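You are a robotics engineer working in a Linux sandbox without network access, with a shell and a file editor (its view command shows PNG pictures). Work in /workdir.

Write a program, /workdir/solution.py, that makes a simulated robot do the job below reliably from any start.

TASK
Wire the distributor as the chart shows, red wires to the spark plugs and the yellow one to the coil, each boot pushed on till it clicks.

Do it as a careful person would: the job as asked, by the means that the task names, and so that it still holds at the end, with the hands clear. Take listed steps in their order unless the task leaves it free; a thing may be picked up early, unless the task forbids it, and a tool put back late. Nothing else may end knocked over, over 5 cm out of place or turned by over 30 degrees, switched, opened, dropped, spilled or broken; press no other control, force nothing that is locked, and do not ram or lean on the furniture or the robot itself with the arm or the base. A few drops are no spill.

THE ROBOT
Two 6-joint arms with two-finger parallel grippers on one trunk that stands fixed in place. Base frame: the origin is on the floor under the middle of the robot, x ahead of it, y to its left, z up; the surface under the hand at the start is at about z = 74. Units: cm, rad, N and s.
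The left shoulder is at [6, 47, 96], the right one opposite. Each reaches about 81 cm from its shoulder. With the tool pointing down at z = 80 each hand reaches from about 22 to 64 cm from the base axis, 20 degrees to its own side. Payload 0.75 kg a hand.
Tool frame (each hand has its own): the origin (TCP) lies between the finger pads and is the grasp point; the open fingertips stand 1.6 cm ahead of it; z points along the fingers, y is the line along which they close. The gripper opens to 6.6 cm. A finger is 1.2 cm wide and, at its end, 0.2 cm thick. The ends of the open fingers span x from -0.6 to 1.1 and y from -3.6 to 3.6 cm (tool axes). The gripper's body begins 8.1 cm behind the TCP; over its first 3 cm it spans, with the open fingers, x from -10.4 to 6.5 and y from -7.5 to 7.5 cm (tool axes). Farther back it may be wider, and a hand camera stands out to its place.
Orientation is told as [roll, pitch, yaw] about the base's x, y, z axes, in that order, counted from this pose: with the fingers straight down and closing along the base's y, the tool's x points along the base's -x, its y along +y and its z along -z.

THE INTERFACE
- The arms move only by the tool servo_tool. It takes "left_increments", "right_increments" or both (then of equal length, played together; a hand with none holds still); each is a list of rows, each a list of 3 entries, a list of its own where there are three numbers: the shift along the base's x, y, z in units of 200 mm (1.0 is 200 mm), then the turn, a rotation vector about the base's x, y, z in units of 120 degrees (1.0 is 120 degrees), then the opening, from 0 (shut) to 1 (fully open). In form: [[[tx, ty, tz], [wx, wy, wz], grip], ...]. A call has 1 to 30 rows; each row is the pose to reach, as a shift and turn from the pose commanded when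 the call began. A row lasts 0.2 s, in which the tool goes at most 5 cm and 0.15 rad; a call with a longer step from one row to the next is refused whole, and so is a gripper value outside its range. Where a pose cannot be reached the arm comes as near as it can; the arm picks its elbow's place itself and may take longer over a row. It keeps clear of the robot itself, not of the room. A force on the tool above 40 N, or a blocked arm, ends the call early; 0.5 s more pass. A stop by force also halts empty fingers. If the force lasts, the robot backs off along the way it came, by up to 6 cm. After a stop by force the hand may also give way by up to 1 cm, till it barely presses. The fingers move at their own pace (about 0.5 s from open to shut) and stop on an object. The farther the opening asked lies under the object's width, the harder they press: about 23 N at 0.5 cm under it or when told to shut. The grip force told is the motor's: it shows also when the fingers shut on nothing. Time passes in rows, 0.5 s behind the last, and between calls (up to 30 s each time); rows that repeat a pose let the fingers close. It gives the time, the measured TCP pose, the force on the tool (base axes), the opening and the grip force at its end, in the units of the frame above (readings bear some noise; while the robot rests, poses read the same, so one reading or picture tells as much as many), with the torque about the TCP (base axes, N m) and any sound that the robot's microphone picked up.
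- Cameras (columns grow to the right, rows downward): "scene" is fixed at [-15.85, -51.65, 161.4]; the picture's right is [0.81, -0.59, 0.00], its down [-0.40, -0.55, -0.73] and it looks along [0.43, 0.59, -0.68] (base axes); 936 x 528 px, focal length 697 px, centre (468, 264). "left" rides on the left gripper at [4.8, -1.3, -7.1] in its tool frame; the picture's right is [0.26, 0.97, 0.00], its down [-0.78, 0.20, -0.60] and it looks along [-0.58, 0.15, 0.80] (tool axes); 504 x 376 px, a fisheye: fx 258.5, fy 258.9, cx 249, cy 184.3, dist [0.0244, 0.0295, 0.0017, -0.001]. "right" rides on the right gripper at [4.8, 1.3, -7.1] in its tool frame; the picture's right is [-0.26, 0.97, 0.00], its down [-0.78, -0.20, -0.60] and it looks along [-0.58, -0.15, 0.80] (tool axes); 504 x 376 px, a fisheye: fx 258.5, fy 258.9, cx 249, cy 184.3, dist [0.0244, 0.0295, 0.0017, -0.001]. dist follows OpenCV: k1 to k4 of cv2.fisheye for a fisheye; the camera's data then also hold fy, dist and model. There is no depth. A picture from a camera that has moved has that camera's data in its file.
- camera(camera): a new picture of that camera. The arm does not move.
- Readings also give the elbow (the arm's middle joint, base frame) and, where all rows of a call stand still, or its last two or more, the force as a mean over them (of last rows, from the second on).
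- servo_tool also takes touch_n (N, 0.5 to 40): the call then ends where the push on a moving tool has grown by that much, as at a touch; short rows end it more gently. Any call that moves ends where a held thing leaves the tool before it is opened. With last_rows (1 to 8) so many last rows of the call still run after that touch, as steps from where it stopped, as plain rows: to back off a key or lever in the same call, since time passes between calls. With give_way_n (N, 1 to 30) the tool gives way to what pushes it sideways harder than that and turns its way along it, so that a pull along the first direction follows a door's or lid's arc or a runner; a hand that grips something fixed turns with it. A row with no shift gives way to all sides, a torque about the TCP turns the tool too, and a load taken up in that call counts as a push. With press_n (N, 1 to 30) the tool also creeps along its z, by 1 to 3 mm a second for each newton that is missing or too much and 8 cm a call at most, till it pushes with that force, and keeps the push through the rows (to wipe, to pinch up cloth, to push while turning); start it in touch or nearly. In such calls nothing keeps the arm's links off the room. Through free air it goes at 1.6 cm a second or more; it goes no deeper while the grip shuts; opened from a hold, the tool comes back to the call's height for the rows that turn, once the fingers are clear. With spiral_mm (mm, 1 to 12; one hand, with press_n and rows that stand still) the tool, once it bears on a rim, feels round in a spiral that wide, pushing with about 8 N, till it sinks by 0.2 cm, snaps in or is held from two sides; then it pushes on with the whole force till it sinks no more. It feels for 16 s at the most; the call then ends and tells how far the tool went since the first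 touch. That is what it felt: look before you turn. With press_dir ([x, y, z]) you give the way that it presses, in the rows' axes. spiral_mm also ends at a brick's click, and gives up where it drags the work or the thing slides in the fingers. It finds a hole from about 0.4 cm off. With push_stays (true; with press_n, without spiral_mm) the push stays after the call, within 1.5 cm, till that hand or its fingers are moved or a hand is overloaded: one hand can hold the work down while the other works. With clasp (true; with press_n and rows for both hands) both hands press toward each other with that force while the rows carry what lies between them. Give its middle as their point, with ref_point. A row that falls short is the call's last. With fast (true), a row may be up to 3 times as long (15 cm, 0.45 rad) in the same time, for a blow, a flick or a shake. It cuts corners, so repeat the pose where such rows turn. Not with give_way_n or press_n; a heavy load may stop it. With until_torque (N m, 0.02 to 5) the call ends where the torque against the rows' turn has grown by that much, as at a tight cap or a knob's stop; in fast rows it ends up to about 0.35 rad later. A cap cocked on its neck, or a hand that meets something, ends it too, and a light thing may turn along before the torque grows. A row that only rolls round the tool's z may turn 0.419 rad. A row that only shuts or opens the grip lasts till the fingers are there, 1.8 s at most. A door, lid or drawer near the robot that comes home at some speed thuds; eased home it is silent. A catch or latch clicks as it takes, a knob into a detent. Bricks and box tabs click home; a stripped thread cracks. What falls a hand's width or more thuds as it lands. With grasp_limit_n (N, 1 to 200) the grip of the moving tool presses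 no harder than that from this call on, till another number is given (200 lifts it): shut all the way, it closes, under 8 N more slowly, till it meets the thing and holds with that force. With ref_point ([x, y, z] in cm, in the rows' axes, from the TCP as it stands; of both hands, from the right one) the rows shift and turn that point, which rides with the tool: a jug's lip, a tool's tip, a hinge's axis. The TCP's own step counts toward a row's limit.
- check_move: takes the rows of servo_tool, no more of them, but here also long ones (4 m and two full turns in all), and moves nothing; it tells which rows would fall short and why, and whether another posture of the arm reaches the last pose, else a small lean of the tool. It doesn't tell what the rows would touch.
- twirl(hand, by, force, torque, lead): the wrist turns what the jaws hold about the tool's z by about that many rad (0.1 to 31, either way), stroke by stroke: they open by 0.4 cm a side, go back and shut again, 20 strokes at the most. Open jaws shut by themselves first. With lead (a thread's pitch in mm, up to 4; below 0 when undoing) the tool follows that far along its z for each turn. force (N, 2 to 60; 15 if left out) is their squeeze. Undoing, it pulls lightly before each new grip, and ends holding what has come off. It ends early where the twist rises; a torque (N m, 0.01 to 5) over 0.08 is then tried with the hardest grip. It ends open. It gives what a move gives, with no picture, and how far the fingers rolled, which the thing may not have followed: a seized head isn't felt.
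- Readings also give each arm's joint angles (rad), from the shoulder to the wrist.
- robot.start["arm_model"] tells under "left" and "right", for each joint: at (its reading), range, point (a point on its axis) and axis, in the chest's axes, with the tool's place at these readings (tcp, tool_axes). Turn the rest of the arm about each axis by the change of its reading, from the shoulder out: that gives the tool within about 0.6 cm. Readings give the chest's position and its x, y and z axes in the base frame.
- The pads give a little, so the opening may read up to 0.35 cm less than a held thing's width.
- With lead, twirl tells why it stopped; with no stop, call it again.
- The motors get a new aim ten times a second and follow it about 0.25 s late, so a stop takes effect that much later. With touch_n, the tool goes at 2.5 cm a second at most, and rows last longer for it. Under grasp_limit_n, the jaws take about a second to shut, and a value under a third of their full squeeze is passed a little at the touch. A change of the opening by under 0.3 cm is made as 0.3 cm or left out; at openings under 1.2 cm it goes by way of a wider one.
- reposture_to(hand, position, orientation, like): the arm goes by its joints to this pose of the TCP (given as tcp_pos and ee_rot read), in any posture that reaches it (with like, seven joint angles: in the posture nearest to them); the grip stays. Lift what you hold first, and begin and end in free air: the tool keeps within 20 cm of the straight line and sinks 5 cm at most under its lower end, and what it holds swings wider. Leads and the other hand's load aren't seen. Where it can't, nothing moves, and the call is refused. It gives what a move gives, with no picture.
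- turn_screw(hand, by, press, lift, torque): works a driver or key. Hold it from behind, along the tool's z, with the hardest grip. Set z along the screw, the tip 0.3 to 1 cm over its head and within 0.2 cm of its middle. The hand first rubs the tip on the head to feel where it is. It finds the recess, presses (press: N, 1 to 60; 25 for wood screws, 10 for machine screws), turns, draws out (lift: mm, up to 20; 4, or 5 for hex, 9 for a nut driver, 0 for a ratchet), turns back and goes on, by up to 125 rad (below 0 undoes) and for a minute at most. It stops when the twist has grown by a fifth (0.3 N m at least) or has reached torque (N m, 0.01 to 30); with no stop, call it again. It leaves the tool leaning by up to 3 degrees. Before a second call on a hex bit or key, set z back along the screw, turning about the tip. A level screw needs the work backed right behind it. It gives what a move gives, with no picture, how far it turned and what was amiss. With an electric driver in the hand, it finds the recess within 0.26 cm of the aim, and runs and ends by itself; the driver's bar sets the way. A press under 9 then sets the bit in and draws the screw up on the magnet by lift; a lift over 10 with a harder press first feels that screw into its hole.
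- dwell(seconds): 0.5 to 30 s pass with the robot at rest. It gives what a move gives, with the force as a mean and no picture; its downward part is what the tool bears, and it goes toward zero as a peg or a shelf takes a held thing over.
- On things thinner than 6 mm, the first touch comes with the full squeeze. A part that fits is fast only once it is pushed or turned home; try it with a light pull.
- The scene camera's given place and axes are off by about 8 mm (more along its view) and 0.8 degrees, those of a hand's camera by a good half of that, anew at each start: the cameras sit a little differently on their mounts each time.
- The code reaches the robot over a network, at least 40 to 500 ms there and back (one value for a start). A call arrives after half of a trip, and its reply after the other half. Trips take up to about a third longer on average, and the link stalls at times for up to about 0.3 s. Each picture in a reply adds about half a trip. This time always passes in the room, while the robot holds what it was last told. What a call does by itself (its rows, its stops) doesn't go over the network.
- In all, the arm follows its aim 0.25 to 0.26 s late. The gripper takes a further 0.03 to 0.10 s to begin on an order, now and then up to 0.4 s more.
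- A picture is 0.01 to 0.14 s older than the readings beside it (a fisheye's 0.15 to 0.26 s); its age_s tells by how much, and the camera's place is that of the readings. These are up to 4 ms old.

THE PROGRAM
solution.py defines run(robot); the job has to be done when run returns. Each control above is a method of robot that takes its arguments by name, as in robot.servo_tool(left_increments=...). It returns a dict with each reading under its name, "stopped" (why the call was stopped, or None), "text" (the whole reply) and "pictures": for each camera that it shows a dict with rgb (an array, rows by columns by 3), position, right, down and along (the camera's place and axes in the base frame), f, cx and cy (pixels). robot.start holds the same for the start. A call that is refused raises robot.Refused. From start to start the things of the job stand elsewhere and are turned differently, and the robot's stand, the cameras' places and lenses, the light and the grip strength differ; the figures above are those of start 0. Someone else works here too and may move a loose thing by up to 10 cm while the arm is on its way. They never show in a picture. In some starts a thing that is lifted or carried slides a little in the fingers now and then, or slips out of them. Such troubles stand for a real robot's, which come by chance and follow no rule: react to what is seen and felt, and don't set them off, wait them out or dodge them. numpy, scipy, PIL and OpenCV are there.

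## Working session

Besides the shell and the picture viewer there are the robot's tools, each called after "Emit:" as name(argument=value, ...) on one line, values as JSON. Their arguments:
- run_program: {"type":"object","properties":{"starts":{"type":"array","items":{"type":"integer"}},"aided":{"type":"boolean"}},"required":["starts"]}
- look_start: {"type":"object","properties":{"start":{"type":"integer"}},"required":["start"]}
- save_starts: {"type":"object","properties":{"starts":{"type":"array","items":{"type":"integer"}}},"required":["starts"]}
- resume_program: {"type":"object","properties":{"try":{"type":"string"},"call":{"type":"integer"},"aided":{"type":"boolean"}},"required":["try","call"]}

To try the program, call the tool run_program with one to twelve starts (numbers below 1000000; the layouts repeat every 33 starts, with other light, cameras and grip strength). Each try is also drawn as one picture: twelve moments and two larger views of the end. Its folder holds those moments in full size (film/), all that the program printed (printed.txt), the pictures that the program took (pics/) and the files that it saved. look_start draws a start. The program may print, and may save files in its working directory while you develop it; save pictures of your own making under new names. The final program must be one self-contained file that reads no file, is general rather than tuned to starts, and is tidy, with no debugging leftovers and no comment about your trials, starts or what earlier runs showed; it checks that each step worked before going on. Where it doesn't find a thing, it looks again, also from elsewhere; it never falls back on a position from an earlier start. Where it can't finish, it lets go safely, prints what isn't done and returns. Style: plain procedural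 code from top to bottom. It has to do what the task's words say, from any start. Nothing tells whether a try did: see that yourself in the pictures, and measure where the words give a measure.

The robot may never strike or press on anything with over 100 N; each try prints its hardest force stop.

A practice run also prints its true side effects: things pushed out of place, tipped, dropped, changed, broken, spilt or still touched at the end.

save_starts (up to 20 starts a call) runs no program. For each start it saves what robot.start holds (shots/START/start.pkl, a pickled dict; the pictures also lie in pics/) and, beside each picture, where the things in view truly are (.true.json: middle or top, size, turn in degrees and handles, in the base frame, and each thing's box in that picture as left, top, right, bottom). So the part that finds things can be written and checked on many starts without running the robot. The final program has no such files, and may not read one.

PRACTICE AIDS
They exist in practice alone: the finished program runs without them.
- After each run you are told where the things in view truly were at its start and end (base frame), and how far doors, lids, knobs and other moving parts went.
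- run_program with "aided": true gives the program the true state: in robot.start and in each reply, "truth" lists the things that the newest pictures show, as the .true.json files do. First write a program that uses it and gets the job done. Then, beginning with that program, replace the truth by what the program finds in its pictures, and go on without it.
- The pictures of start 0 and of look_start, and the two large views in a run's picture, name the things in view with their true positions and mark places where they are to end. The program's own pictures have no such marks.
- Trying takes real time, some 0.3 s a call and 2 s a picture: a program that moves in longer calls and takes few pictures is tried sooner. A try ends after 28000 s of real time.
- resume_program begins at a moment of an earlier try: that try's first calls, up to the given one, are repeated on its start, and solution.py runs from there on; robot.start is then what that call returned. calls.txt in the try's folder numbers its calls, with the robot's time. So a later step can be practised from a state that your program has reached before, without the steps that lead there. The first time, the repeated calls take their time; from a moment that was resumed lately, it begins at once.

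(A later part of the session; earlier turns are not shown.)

View /workdir/v/a.png

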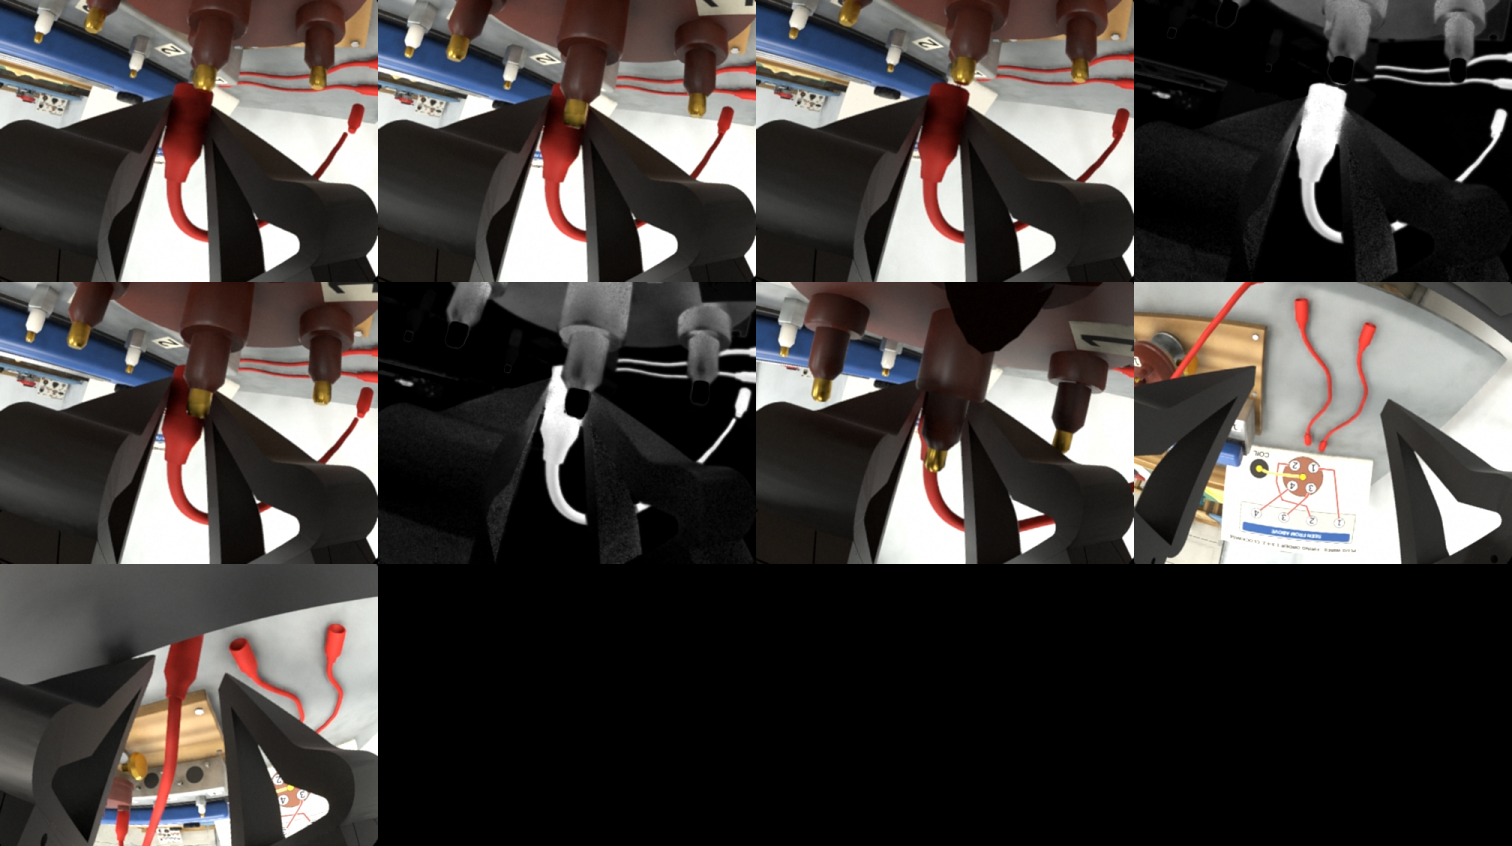

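```bash
cd /workdir && wc -l src/*.py dev/*.py && cat src/p1.py src/p2.py
```

```text
   211 src/p1.py
   332 src/p2.py
   179 src/p3.py
   145 src/p4.py
    81 src/p5.py
   172 src/p6.py
   102 src/p7.py
    52 dev/ba.py
    86 dev/base.py
    39 dev/camlib.py
    19 dev/e1.py
    14 dev/e2.py
    28 dev/e3.py
    22 dev/e4.py
    21 dev/e5.py
    15 dev/e6.py
    15 dev/e7.py
    20 dev/e8.py
    36 dev/fitdims.py
    31 dev/hooks.py
    12 dev/kin.py
    30 dev/lib.py
   173 dev/model.py
     8 dev/ov.py
    28 dev/t1.py
    10 dev/t10.py
     5 dev/t11.py
    28 dev/t12.py
     6 dev/t13.py
    21 dev/t14.py
    14 dev/t15.py
    28 dev/t16.py
     9 dev/t17.py
    10 dev/t2.py
     9 dev/t3.py
    19 dev/t4.py
    33 dev/t5.py
     7 dev/t6.py
    14 dev/t7.py
     9 dev/t8.py
    21 dev/t9.py
  2114 total
"""Wires the distributor: four red plug wires and the yellow coil wire.

A wire is picked off the table by one boot, which is pushed onto its tower.
The other boot then hangs in the air; it is taken there and pushed onto its
spark plug or the coil.  The outline of the engine in the hand cameras
calibrates the arms and guides each boot onto its post.

Units are cm and rad.  A pose is a 4 x 4 matrix.  A boot's frame has its origin
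in the mouth, z toward the cable and x to the side to which the cable bows.
The engine's frame has its origin on the table under the distributor, x toward
the plugs and y toward plug 1.
"""
import cv2
import numpy as np
from scipy.spatial.transform import Rotation

cv2.setNumThreads(1)

# ------------------------------------------------------------------ geometry

UP = np.array([0.0, 0.0, 1.0])


def length(v):
    return np.linalg.norm(v, axis=-1)


def unit(v):
    return v / (length(v)[..., None] + 1e-12)


def wrap(angle):
    return (angle + np.pi) % (2 * np.pi) - np.pi


def heading_of(v):
    return np.arctan2(v[..., 1], v[..., 0])


def level(angle):
    return np.stack([np.cos(angle), np.sin(angle), 0 * angle], -1)


def about(axis, angle):
    """Rotation matrices about the x, y or z axis (0, 1, 2)."""
    j, k = (axis + 1) % 3, (axis + 2) % 3
    R = np.zeros(np.shape(angle) + (3, 3))
    R[..., axis, axis] = 1
    R[..., j, j] = R[..., k, k] = np.cos(angle)
    R[..., k, j] = np.sin(angle)
    R[..., j, k] = -np.sin(angle)
    return R


def pose(R, p):
    T = np.zeros(np.broadcast_shapes(np.shape(R)[:-2], np.shape(p)[:-1]) + (4, 4))
    T[..., :3, :3], T[..., :3, 3], T[..., 3, 3] = R, p, 1
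    return T


def shift(v):
    return pose(np.eye(3), v)


def invert(T):
    return np.linalg.inv(T)


def place(T, points):
    return points @ np.swapaxes(T[..., :3, :3], -1, -2) + T[..., None, :3, 3]


def nudge(v):
    """The pose for a rotation vector followed by a shift (six numbers)."""
    v = np.array(v, float)
    return pose(Rotation.from_rotvec(v[..., :3]).as_matrix(), v[..., 3:])


def nudge_of(T):
    return np.concatenate([Rotation.from_matrix(T[..., :3, :3]).as_rotvec(), T[..., :3, 3]], -1)


def boot_pose(middle, axis, bow=(0.36, 0.48, 0.8)):
    axis = unit(axis)
    side = unit(np.cross(axis, bow))
    return pose(np.stack([np.cross(side, axis), side, axis], -1), middle - BOOT_LENGTH / 2 * axis)


def middle_of(boot):
    return boot[..., :3, 3] + BOOT_LENGTH / 2 * boot[..., :3, 2]


def tool_axes(heading, pitch):
    """Fingers swung from straight down toward the heading, the camera below them."""
    return about(2, np.asarray(heading)) @ about(1, np.pi - np.asarray(pitch))


# ---------------------------------------------------------------------- arms

HANDS = ("left", "right")
SIDE = {"left": 1, "right": -1}
JOINTS = [0, 1, 3, 4, 5, 6]
SENSE = {"left": np.array([-1, 1, 1, -1, 1, -1]), "right": np.ones(6)}
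UPPER_ARM, FOREARM, HAND, ARM_BEND = 30.585, 30.0, 19.98, 0.1961
JOINT_LOW = np.array([-2.0, -1.6, 0.42, -2.9, 0.2, -2.95])
JOINT_HIGH = np.array([2.0, 1.16, 2.95, 2.9, 2.12, 2.95])


def forward(arm, joints):
    a = np.moveaxis(joints, -1, 0)
    upper = about(2, a[0]) @ about(1, a[1] + ARM_BEND)
    fore = about(2, a[0]) @ about(1, a[1] + a[2])
    R = fore @ about(2, a[3]) @ about(1, a[4]) @ about(2, a[5])
    return pose(R, arm["shoulder"] + UPPER_ARM * upper[..., 2] + FOREARM * fore[..., 2] + HAND * R[..., 2])


def inverse(arm, T):
    """Joint angles with the elbow up and the wrist bent forward."""
    wrist = T[..., :3, 3] - HAND * T[..., :3, 2] - arm["shoulder"]
    out, far, azimuth = length(wrist[..., :2]), length(wrist), heading_of(wrist)
    cosine = (UPPER_ARM ** 2 + far ** 2 - FOREARM ** 2) / (2 * UPPER_ARM * far)
    upper = np.arctan2(out, wrist[..., 2]) - np.arccos(np.clip(cosine, -1, 1))
    fore = np.arctan2(out - UPPER_ARM * np.sin(upper), wrist[..., 2] - UPPER_ARM * np.cos(upper))
    W = about(1, -fore) @ about(2, -azimuth) @ T[..., :3, :3]
    return np.stack([azimuth, upper - ARM_BEND, fore - upper + ARM_BEND, heading_of(W[..., 2]),
                     np.arccos(np.clip(W[..., 2, 2], -1, 1)), np.arctan2(W[..., 2, 1], -W[..., 2, 0])], -1)


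def joint_room(joints):
    return np.minimum(joints - JOINT_LOW, JOINT_HIGH - joints).min(-1)


# -------------------------------------------------------------------- shapes

TABLE = 74.0
FINGER = np.array([(-7.0, 2.8, 3.4), (-4.0, 2.05, 2.1), (-1.0, 1.3, 1.0), (1.6, 0.6, 0.25)])  # z, half width, thickness
BOOT_LENGTH = 4.2
BOOT_PROFILE = [(0.0, 0.8), (0.12, 0.9), (2.8, 0.88), (3.5, 0.56), (BOOT_LENGTH, 0.47)]
POSTS = {
    "tower 1": (-2.6, 2.6, 10.8), "tower 2": (-2.6, -2.6, 10.8),
    "tower 3": (2.6, 2.6, 10.8), "tower 4": (2.6, -2.6, 10.8),
    "centre tower": (0.0, 0.0, 12.0), "coil": (-0.5, -12.5, 11.75),
    "plug 1": (11.18, 12.0, 9.4), "plug 2": (11.18, 4.0, 9.4),
    "plug 3": (11.18, -4.0, 9.4), "plug 4": (11.18, -12.0, 9.4),
}
# log brightness, log red/green and log blue/green of each material; then their spreads
LOOKS = {
    "none": (0, 0, 0, 9, 9, 9),
    "table": (0, 0, 0, 0.5, 0.1, 0.1),
    "wood": (-0.1, 0.27, -0.4, 0.5, 0.1, 0.17),
    "metal": (0, 0.02, -0.03, 0.6, 0.1, 0.12),
    "black": (-1.4, 0, 0, 0.45, 0.18, 0.18),
    "blue": (-0.3, -0.5, 0.5, 0.5, 0.22, 0.2),
    "white": (0.45, 0.02, -0.06, 0.35, 0.1, 0.12),
    "maroon": (-0.5, 0.65, -0.1, 0.5, 0.25, 0.13),
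    "brass": (0, 0.22, -0.8, 0.6, 0.17, 0.4),
    "steel": (-0.1, 0, 0, 0.6, 0.13, 0.15),
    "rubber": (-0.3, 0.7, -0.7, 0.8, 0.7, 0.7),
}
MATERIALS = list(LOOKS)
LOOK = np.array(list(LOOKS.values()), np.float32)


def shape_of(cones, boxes=()):
    """Cones are (start, end, radius, radius, material), boxes (low, high, material)."""
    start, end, r0, r1 = (np.array([c[k] for c in cones], float) for k in range(4))
    low, high = (np.array([b[k] for b in boxes], float).reshape(-1, 3) for k in range(2))
    return {"start": start, "axis": unit(end - start), "long": length(end - start), "r0": r0, "r1": r1,
            "low": low, "high": high,
            "material": np.array([MATERIALS.index(part[-1]) for part in [*cones, *boxes]])}


def column(x, y, profile, material):
    return [((x, y, z0), (x, y, z1), r0, r1, material) for (z0, r0), (z1, r1) in zip(profile, profile[1:])]


def peg(x, y, z0, z1, radius, material):
    return column(x, y, [(z0, radius), (z1, radius)], material)


def engine_shape():
    boxes = [((-6.15, -17.87, 0), (21.34, 17.87, 1.95), "wood"),
             ((8.37, -16.6, 1.95), (20.83, 16.6, 7.83), "metal"),
             ((14.64, -16.25, 7.83), (20.55, 16.25, 8.42), "black"),
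             ((15.95, -14.72, 8.42), (19.37, 14.72, 11.9), "blue"),
             ((14.95, -14.72, 8.72), (20.37, 14.72, 10.9), "blue"),
             ((15.95, -15.72, 8.72), (19.37, 15.72, 10.9), "blue"),
             ((-4.28, -0.1, 10.04), (-2.65, 1.53, 10.06), "white")]
    cones = [((0, 5.85, 5.1), (0, 7.0, 5.1), 1.71, 1.71, "brass")]
    for x, y in ((15.95, -14.72), (19.37, 14.72)):
        cones += [((x, -14.72, 10.9), (x, 14.72, 10.9), 1, 1, "blue"),
                  ((15.95, y, 10.9), (19.37, y, 10.9), 1, 1, "blue")]
        cones += peg(x, y, 8.72, 10.9, 1, "blue") + peg(x, -y, 8.72, 10.9, 1, "blue")
    cones += peg(17.7, 8.03, 11.9, 12.63, 1.57, "black")
    cones += column(0, 0, [(1.95, 2), (5, 2), (5.01, 3.3), (7, 4.8)], "steel")
    cones += column(0, 0, [(7, 4.95), (7.8, 4.98), (10.04, 4.62)], "maroon")
    cones += peg(-0.5, -12.5, 1.95, 9.93, 2.66, "black") + peg(-0.5, -12.5, 2.93, 4.8, 2.76, "steel")
    cones += peg(-0.5, -12.5, 9.93, 10.35, 2.46, "maroon")
    for name, (x, y, z) in POSTS.items():
        plug = name.startswith("plug")
        cones += peg(x, y, 7.83, z, 0.81, "steel") if plug else peg(x, y, 10.04, z, 0.87, "maroon")
        cones += column(x, y, [(z, 0.52), (z + 1.05, 0.52), (z + 1.48, 0.27)], "white" if plug else "maroon")
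        cones += peg(x, y, z + 1.48, z + 2, 0.27, "brass")
        if plug:
            boxes.append(((9.23, y + 1.55, 7.83), (11.36, y + 3.69, 7.85), "white"))
            cones.append(((8.34, y, 4.62), (8.37, y, 4.62), 1.46, 1.46, "black"))
    return shape_of(cones, boxes)


ENGINE = engine_shape()
BOOT = shape_of(column(0, 0, BOOT_PROFILE, "rubber"))


def cast(shape, eye, rays):
    """Distance and material of what each ray meets first."""
    w = eye - shape["start"]
    wz, dz, dw = (w * shape["axis"]).sum(1), rays @ shape["axis"].T, rays @ w.T
    slope = (shape["r1"] - shape["r0"]) / shape["long"]
    radius, w2 = shape["r0"] + slope * wz, (w * w).sum(1)
    a, b, c = 1 - dz * dz * (1 + slope * slope), dw - dz * (wz + slope * radius), w2 - wz * wz - radius * radius
    with np.errstate(all="ignore"):
        t = (-b - np.sqrt(b * b - a * c)) / a
        z = wz + t * dz
        hits = np.where((z >= 0) & (z <= shape["long"]) & (t > 0), t, np.inf)
        for z, r in ((0, shape["r0"]), (shape["long"], shape["r1"])):
            t = (z - wz) / dz
            hits = np.where((t > 0) & (t < hits) & (w2 + 2 * t * dw + t * t - z * z < r * r), t, hits)
        t0, t1 = (shape["low"] - eye) / rays[:, None], (shape["high"] - eye) / rays[:, None]
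        enter, leave = np.minimum(t0, t1).max(2), np.maximum(t0, t1).min(2)
        hits = np.c_[hits, np.where((enter < leave) & (enter > 0), enter, np.inf)]
        far, material = hits.min(1), shape["material"][hits.argmin(1)]
        t = -eye[2] / rays[:, 2]
        ground = eye + rays * t[:, None]
    table = (shape is ENGINE) & (t > 0) & (np.abs(ground[:, 0] - 9) < 18) & (np.abs(ground[:, 1]) < 30)
    return np.where(np.isinf(far) & table, t, far), np.where(np.isinf(far), table, material)


def outline(shape, eye, spacing):
    """Points and tangents on all edges and contours, an angle of `spacing` apart."""
    points, tangents = [], []

    def spread(size, where):
        n = int(np.clip(round(size / length(where - eye) / spacing), 1, 60))
        return (np.arange(n)[:, None] + 0.5) / n

    def line(p, q):
        t = spread(length(q - p), (p + q) / 2)
        points.append(p + t * (q - p))
        tangents.append(unit(q - p) + 0 * t)

    for start, axis, long, r0, r1 in zip(*(shape[k] for k in ("start", "axis", "long", "r0", "r1"))):
        along = (eye - start) @ axis
        out = eye - start - along * axis
        e1 = unit(out)
        e2 = np.cross(axis, e1)
        c = np.clip((r0 + (r1 - r0) / long * along) / length(out), -1, 1)
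        for sign in (-1, 1):
            normal = c * e1 + sign * np.sqrt(1 - c * c) * e2
            line(start + r0 * normal, start + long * axis + r1 * normal)
        for z, r in ((0, r0), (long, r1)):
            t = 2 * np.pi * spread(2 * np.pi * r, start)
            points.append(start + z * axis + r * (np.cos(t) * e1 + np.sin(t) * e2))
            tangents.append(np.cos(t) * e2 - np.sin(t) * e1)
    for low, high in zip(shape["low"], shape["high"]):
        for k, along in enumerate(np.eye(3)):
            for corner in ((0, 0, 0), (0, 0, 1), (0, 1, 0), (0, 1, 1)):
                p = np.where(np.roll(corner, k), high, low)
                line(p, p + along * (high - low))
    return np.vstack(points), np.vstack(tangents)


# ------------------------------------------------------------------ pictures

def project(view, X):
    """Pixels of points in the camera's frame."""
    r = length(X[..., :2]) + 1e-9
    if view.get("model") == "fisheye":
        angle = np.arctan2(r, X[..., 2])
        scale = angle * np.polyval([*view["dist"][::-1], 1], np.minimum(angle, 1.5) ** 2) / r
    else:
        scale = 1 / np.maximum(X[..., 2], 1e-3)
    return X[..., :2] * scale[..., None] * [view["f"], view.get("fy", view["f"])] + [view["cx"], view["cy"]]


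def sight(view, pixels):
    """Unit rays through pixels, in the camera's frame."""
    xy = (pixels - np.array([view["cx"], view["cy"]])) / [view["f"], view.get("fy", view["f"])]
    r = length(xy)
    angle = np.arctan(r)
    if view.get("model") == "fisheye":
        angles = np.linspace(0, 1.4, 600)
        angle = np.interp(r, angles * np.polyval([*view["dist"][::-1], 1], angles ** 2), angles)
    return np.concatenate([unit(xy) * np.sin(angle)[..., None], np.cos(angle)[..., None]], -1)


def inside(view, pixels, margin=0):
    """Whether pixels lie in the picture and not behind the fingers."""
    within = ((pixels >= margin) & (pixels <= np.array(view["rgb"].shape[1::-1]) - 1 - margin)).all(-1)
    return within & (sample(view["fingers"], pixels) == 0)


def sample(image, pixels):
    flat = pixels.reshape(-1, pixels.shape[-2], 2).astype(np.float32)
    values = cv2.remap(image, flat, None, cv2.INTER_LINEAR, borderMode=cv2.BORDER_REPLICATE)
    return values.reshape(pixels.shape[:-1] + image.shape[2:])


def develop(picture):
    """Adds a white-balanced copy and the images that tell the materials apart."""
    view = dict(picture)
    smooth = cv2.GaussianBlur(view["rgb"].astype(np.float32), (0, 0), 0.6)
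    some = smooth[::3, ::3].reshape(-1, 3)
    grey = some[(some.max(1) < 1.3 * some.min(1)) & (some.min(1) > 60) & (some.max(1) < 245)]
    if len(grey) < 50:
        grey = np.full((1, 3), 140, np.float32)
    red, green, blue = cv2.split(smooth / np.median(grey / grey.mean(1, keepdims=True), 0) + 8)
    look = np.log(cv2.merge([(red + green + blue) / 3 / float(np.median(grey) + 8), red / green, blue / green]))
    view.update(smooth=smooth, look=look, fingers=np.zeros(red.shape, np.uint8))
    view["red"] = np.log(red / np.maximum(green, blue)) + np.minimum(look[..., 2] + 0.25, 0)
    washed_out = np.clip(smooth[..., 1] / 30 - 4.6, 1.7, 3.2)
    view["yellow"] = np.minimum(washed_out * (-look[..., 2] - 1.5 * np.abs(look[..., 1] - 0.03)), 1.3)
    view["reported"] = pose(Rotation.from_matrix(np.transpose([view[k] for k in ("right", "down", "along")]))
                            .as_matrix(), view["position"])
    return view


def visible_edges(shape, view, T):
    """The points where materials meet, for a shape at pose T in the camera's frame."""
    eye = invert(T)[:3, 3]
    points, tangents = outline(shape, eye, (4 if shape is ENGINE else 1.5) / view["f"])
    X = place(T, points)
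    pixels = project(view, X)
    along = project(view, place(T, points + 0.01 * tangents)) - pixels
    normals = unit(along[:, ::-1] * [1, -1])
    keep = np.flatnonzero((unit(X)[:, 2] > 0.3) & inside(view, pixels, 4)
                          & (length(along) * length(X) > 0.002 * view["f"]))

    def beside(step):
        return cast(shape, eye, sight(view, pixels[keep] + step * normals[keep]) @ T[:3, :3])

    (far_a, a), (far_b, b) = beside(-0.15), beside(0.15)
    seen = (a != b) & (np.minimum(far_a, far_b) > length(X[keep]) - 0.3)
    keep, a, b = keep[seen], a[seen], b[seen]
    wide = (beside(-1.6)[1] == a) & (beside(1.6)[1] == b)
    keep, a, b = keep[wide], a[wide], b[wide]
    flip = np.where(a < b, -1, 1)[:, None]
    return points[keep], normals[keep] * flip, np.maximum(a, b), np.minimum(a, b)


def match_edges(view, edges, T, reach, colour):
    """The real edge along each normal, within `reach` pixels, and how sure it is."""
    points, normals, a, b = edges
    pixels = project(view, place(T, points))
    steps = np.arange(-reach - 2.5, reach + 2.6, 0.5)
    lines = pixels[:, None] + steps[:, None] * normals[:, None]
    if colour:
        hue = sample(view[colour], lines)
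        inner, outer = hue[:, 2:-8], hue[:, 8:-2]
        fit = np.clip((inner - 0.4) / 0.3, 0, 1) * np.clip((inner - outer - 0.08) / 0.3, 0, 1)
    else:
        look = sample(view["look"], lines)
        inner, outer = look[:, 2:-8], look[:, 8:-2]

        def like(values, material):
            return np.exp(-0.12 * (((values - LOOK[material, None, :3]) / LOOK[material, None, 3:]) ** 2).sum(-1))

        right, swapped = like(inner, a) * like(outer, b), like(inner, b) * like(outer, a)
        fit = right * right / (right + swapped + 1e-9) * np.clip(length((outer - inner) * [2, 3, 3]), 0, 1)
    values = sample(view["smooth"], lines)
    slope = length(values[:, 6:-4] - values[:, 4:-6])
    fit *= np.clip(slope / 10, 0, 1)
    fit[:, 1:-1] *= (slope[:, 1:-1] >= slope[:, :-2]) & (slope[:, 1:-1] > slope[:, 2:])
    steps = steps[5:-5]
    i, j = np.arange(len(points)), 1 + (fit * np.exp(-0.5 * (steps / reach) ** 2))[:, 1:-1].argmax(1)
    before, peak, after = slope[i, j - 1], slope[i, j], slope[i, j + 1]
    offset = steps[j] + 0.5 * np.clip(0.5 * (before - after) / np.minimum(before - 2 * peak + after, -1e-6), -0.5, 0.5)
    return pixels + offset[:, None] * normals, np.where(fit[i, j] > 0.12, fit[i, j], 0)


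def edge_slopes(view, points, normals, T):
    """Pixels of the points, and how each moves along its normal when the shape is nudged."""
    pixels = project(view, place(T, points))
    moved = project(view, place(T, points[None] + 1e-3 * np.eye(3)[:, None]))
    gradient = ((moved - pixels) * normals).sum(-1).T / 1e-3
    return pixels, np.c_[np.cross(points, gradient), gradient]


def align(shape, views, poses, prior, reaches, colour=None, start=np.zeros(6)):
    """Fits a shape to the edges in some views, given its pose in each camera's frame.

    Returns the nudge to it, that nudge's covariance, and for each view how many
    of its edge points were met and how many were looked for.
    """
    weight, change = np.linalg.inv(prior), np.array(start, float)
    edges, traced = None, None
    for reach in reaches:
        if traced is None or length((change - traced) * [10, 10, 10, 1, 1, 1]) > 0.25:
            edges, traced = [visible_edges(shape, v, T @ nudge(change)) for v, T in zip(views, poses)], change
        seen = [k for k, e in enumerate(edges) if len(e[0]) > 5]
        found = {k: match_edges(views[k], edges[k], poses[k] @ nudge(change), reach, colour) for k in seen}
        met = np.zeros(len(views), int)
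        for scale in reach * np.array([0.6, 0.6, 0.3, 0.3, 0.3]):
            H, pull = weight.copy(), -weight @ change
            for k, (goals, sure) in found.items():
                points, normals = edges[k][:2]
                pixels, J = edge_slopes(views[k], place(nudge(change), points), normals, poses[k])
                miss = ((goals - pixels) * normals).sum(1)
                w = sure / (1 + (miss / scale) ** 2) ** 2 / (3 * max(scale, 0.5) ** 2)
                H, pull = H + (J.T * w) @ J, pull + (J.T * w) @ miss
                met[k] = np.sum((sure > 0) & (np.abs(miss) < 1))
            change = nudge_of(nudge(np.linalg.solve(H, pull)) @ nudge(change))
    return change, np.linalg.inv(H), met, np.array([len(e[0]) for e in edges])


# --------------------------------------------------------------- calibration

# The unknowns: the engine's x, y, z and turn; for each arm its fixed and its wandering
# joint errors and the seat of its camera; the seat of the scene camera.
AT = {"engine": slice(0, 4), "scene": slice(40, 46),
      "left": slice(4, 10), "left drift": slice(10, 16), "left camera": slice(16, 22),
      "right": slice(22, 28), "right drift": slice(28, 34), "right camera": slice(34, 40)}
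DRIFT = np.array([0.0015, 0.003, 0.003, 0.004, 0.004, 0.004])
ARM_DOUBT = np.r_[0.02, 0.02, 0.02, 0.035, 0.035, 0.035, DRIFT, 0.009, 0.009, 0.009, 0.35, 0.35, 0.55]
DOUBT = np.r_[2, 2, 0.1, 0.04, ARM_DOUBT, ARM_DOUBT, 0.016, 0.016, 0.016, 0.7, 0.7, 1.2]
SHOWY = [MATERIALS.index(name) for name in ("metal", "wood", "black", "blue", "maroon")]


def engine_pose(values):
    return pose(about(2, values[..., 3]), values[..., :3])


def joint_error(values, hand):
    return values[..., AT[hand]] + values[..., AT[hand + " drift"]]


def camera_mount(job, hand, values):
    return job[hand]["mount"] @ nudge(values[..., AT[hand + " camera"]])


def camera_pose(job, view, values):
    name = view["camera"]
    if name == "scene":
        return view["reported"] @ nudge(values[..., AT[name]])
    return forward(job[name], view["joints"] + joint_error(values, name)) @ camera_mount(job, name, values)


def colour_agreement(view, usual, poses, blur):
    """How well the engine's colours suit the picture at poses near the usual one."""
    eye = invert(usual)[:3, 3]
    rays = unit(np.random.default_rng(0).uniform([-9, -21, 0], [24, 21, 13], (2500, 3)) - eye)
    far, material = cast(ENGINE, eye, rays)
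    material[np.isin(material, [MATERIALS.index(name) for name in ("table", "white", "steel")])] = SHOWY[0]
    chosen = np.concatenate([np.flatnonzero(material == m)[:n] for m, n in zip(SHOWY, (60, 60, 20, 90, 60))])
    points = (eye + rays[chosen] * far[chosen, None]).astype(np.float32)
    like = {m: np.exp(-0.5 * (((view["look"] - LOOK[m, :3]) / LOOK[m, 3:]) ** 2).sum(-1)) for m in SHOWY}
    total = sum(like.values()) + 1e-3
    score = 0
    for m in set(material[chosen]):
        pixels = project(view, place(poses, points[material[chosen] == m]))
        values = sample(cv2.GaussianBlur(like[m] / total, (0, 0), blur), pixels)
        score = score + np.where(inside(view, pixels), values, 0.1).sum(-1)
    return score / max(len(chosen), 1) + np.zeros(len(poses))


def grid(*axes):
    return np.stack(np.meshgrid(*axes, indexing="ij"), -1).reshape(-1, len(axes))


def search_engine(job, view):
    """Finds the engine anywhere in front of the robot by its colours."""
    best, world = np.array([38, 6, TABLE, 0]), invert(camera_pose(job, view, job["values"]))
    for reach, step, blur in (((18, 24, 0.3), (2, 2, 0.15), 4), ((2.4, 2.4, 0.12), (0.6, 0.6, 0.03), 1.5)):
        x, y, turn = (np.arange(-r, r + 1e-6, s) for r, s in zip(reach, step))
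        trials = best + grid(x, y, [0], turn)
        best = trials[colour_agreement(view, world @ engine_pose(best), world @ engine_pose(trials), blur).argmax()]
    job["values"][AT["engine"]] = best


def calibrate(job, view):
    """Tracks the engine in a view and corrects the unknowns by it (a Kalman step)."""
    trials = job["values"] + np.vstack([0 * DOUBT, 1e-4 * np.eye(len(DOUBT))])
    poses = invert(camera_pose(job, view, trials)) @ engine_pose(trials)
    T, J = poses[0], nudge_of(invert(poses[0]) @ poses[1:]).T / 1e-4
    jitter = nudge_of(invert(T) @ nudge(1e-4 * np.eye(6)) @ T).T / 1e-4 * [0.001, 0.001, 0.001, 0.03, 0.03, 0.03]
    prior = J @ job["doubt"] @ J.T + jitter @ jitter.T
    points, normals = visible_edges(ENGINE, view, T)[:2]
    if len(points) < 150:
        return False
    slopes = edge_slopes(view, points, normals, T)[1]
    blur = np.percentile(np.sqrt(((slopes @ prior) * slopes).sum(1)), 80)
    start = np.zeros(6)
    if blur > 5:
        spin = np.linspace(-2.6, 2.6, 15) * blur / view["f"]
        turned = nudge(grid(spin, spin, [0], [0], [0], [0])) @ T
        start = nudge_of(invert(T) @ turned[colour_agreement(view, T, turned, 2).argmax()])
    reaches = [r for r in (10, 8, 5) if r < 3 * blur + 2] + [3, 2]
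    change, left, met, sought = align(ENGINE, [view], [T], prior, reaches, start=start)
    weight = np.linalg.inv(prior)
    note("track", view["camera"], "blur %.1f" % blur, met, sought, "chi2 %.1f" % (change @ weight @ change))  # dev
    if met[0] < max(70, (0.4 if blur > 5 else 0.2) * sought[0]) or change @ weight @ change > 100:
        return False
    gain = job["doubt"] @ J.T @ weight
    job["values"] = job["values"] + gain @ change
    job["doubt"] = job["doubt"] - gain @ (prior - left) @ gain.T
    return True


def let_drift(job, hand, travel):
    """The wandering part of the joint errors is forgotten as the joints travel."""
    keep = np.ones(len(DOUBT))
    keep[AT[hand + " drift"]] = np.exp(-travel / 0.6 - 0.02)
    job["values"] = job["values"] * keep
    job["doubt"] = job["doubt"] * np.outer(keep, keep) + np.diag((1 - keep ** 2) * DOUBT ** 2)


def view_of(job, camera, picture):
    view = develop(picture)
    view["camera"] = camera
    if camera in HANDS:
        arm = job[camera]
        view["joints"] = inverse(arm, view["reported"] @ invert(arm["mount"]))
        let_drift(job, camera, length(view["joints"] - arm["seen at"]))
        arm["seen at"] = view["joints"]
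        to_camera = invert(camera_mount(job, camera, job["values"]))
        for side in (-1, 1):
            corners = [(0.2 + x * half, side * (arm["width"] / 2 + y * thick), z)
                       for z, half, thick in FINGER for x in (-1, 1) for y in (0, 1)]
            pixels = project(view, place(to_camera, np.array(corners)))
            cv2.fillConvexPoly(view["fingers"], cv2.convexHull(pixels.astype(np.int32)), 1)
    return view


def new_job(robot):
    start = robot.start
    job = {"robot": robot, "values": 0 * DOUBT, "doubt": np.diag(DOUBT ** 2), "seated": {}, "cables": {}}
    for hand in HANDS:
        arm = {"shoulder": np.add(start["chest position"], start["arm_model"][hand]["point"][1]),
               "joints": SENSE[hand] * np.array(start[hand + "_joint angles"])[JOINTS],
               "lag": np.zeros(6), "grip": 1.0, "width": start[hand + "_width"]}
        arm["seen at"] = arm["joints"]
        arm["mount"] = invert(forward(arm, arm["joints"])) @ develop(start["pictures"][hand])["reported"]
        job[hand] = arm
    return job
```

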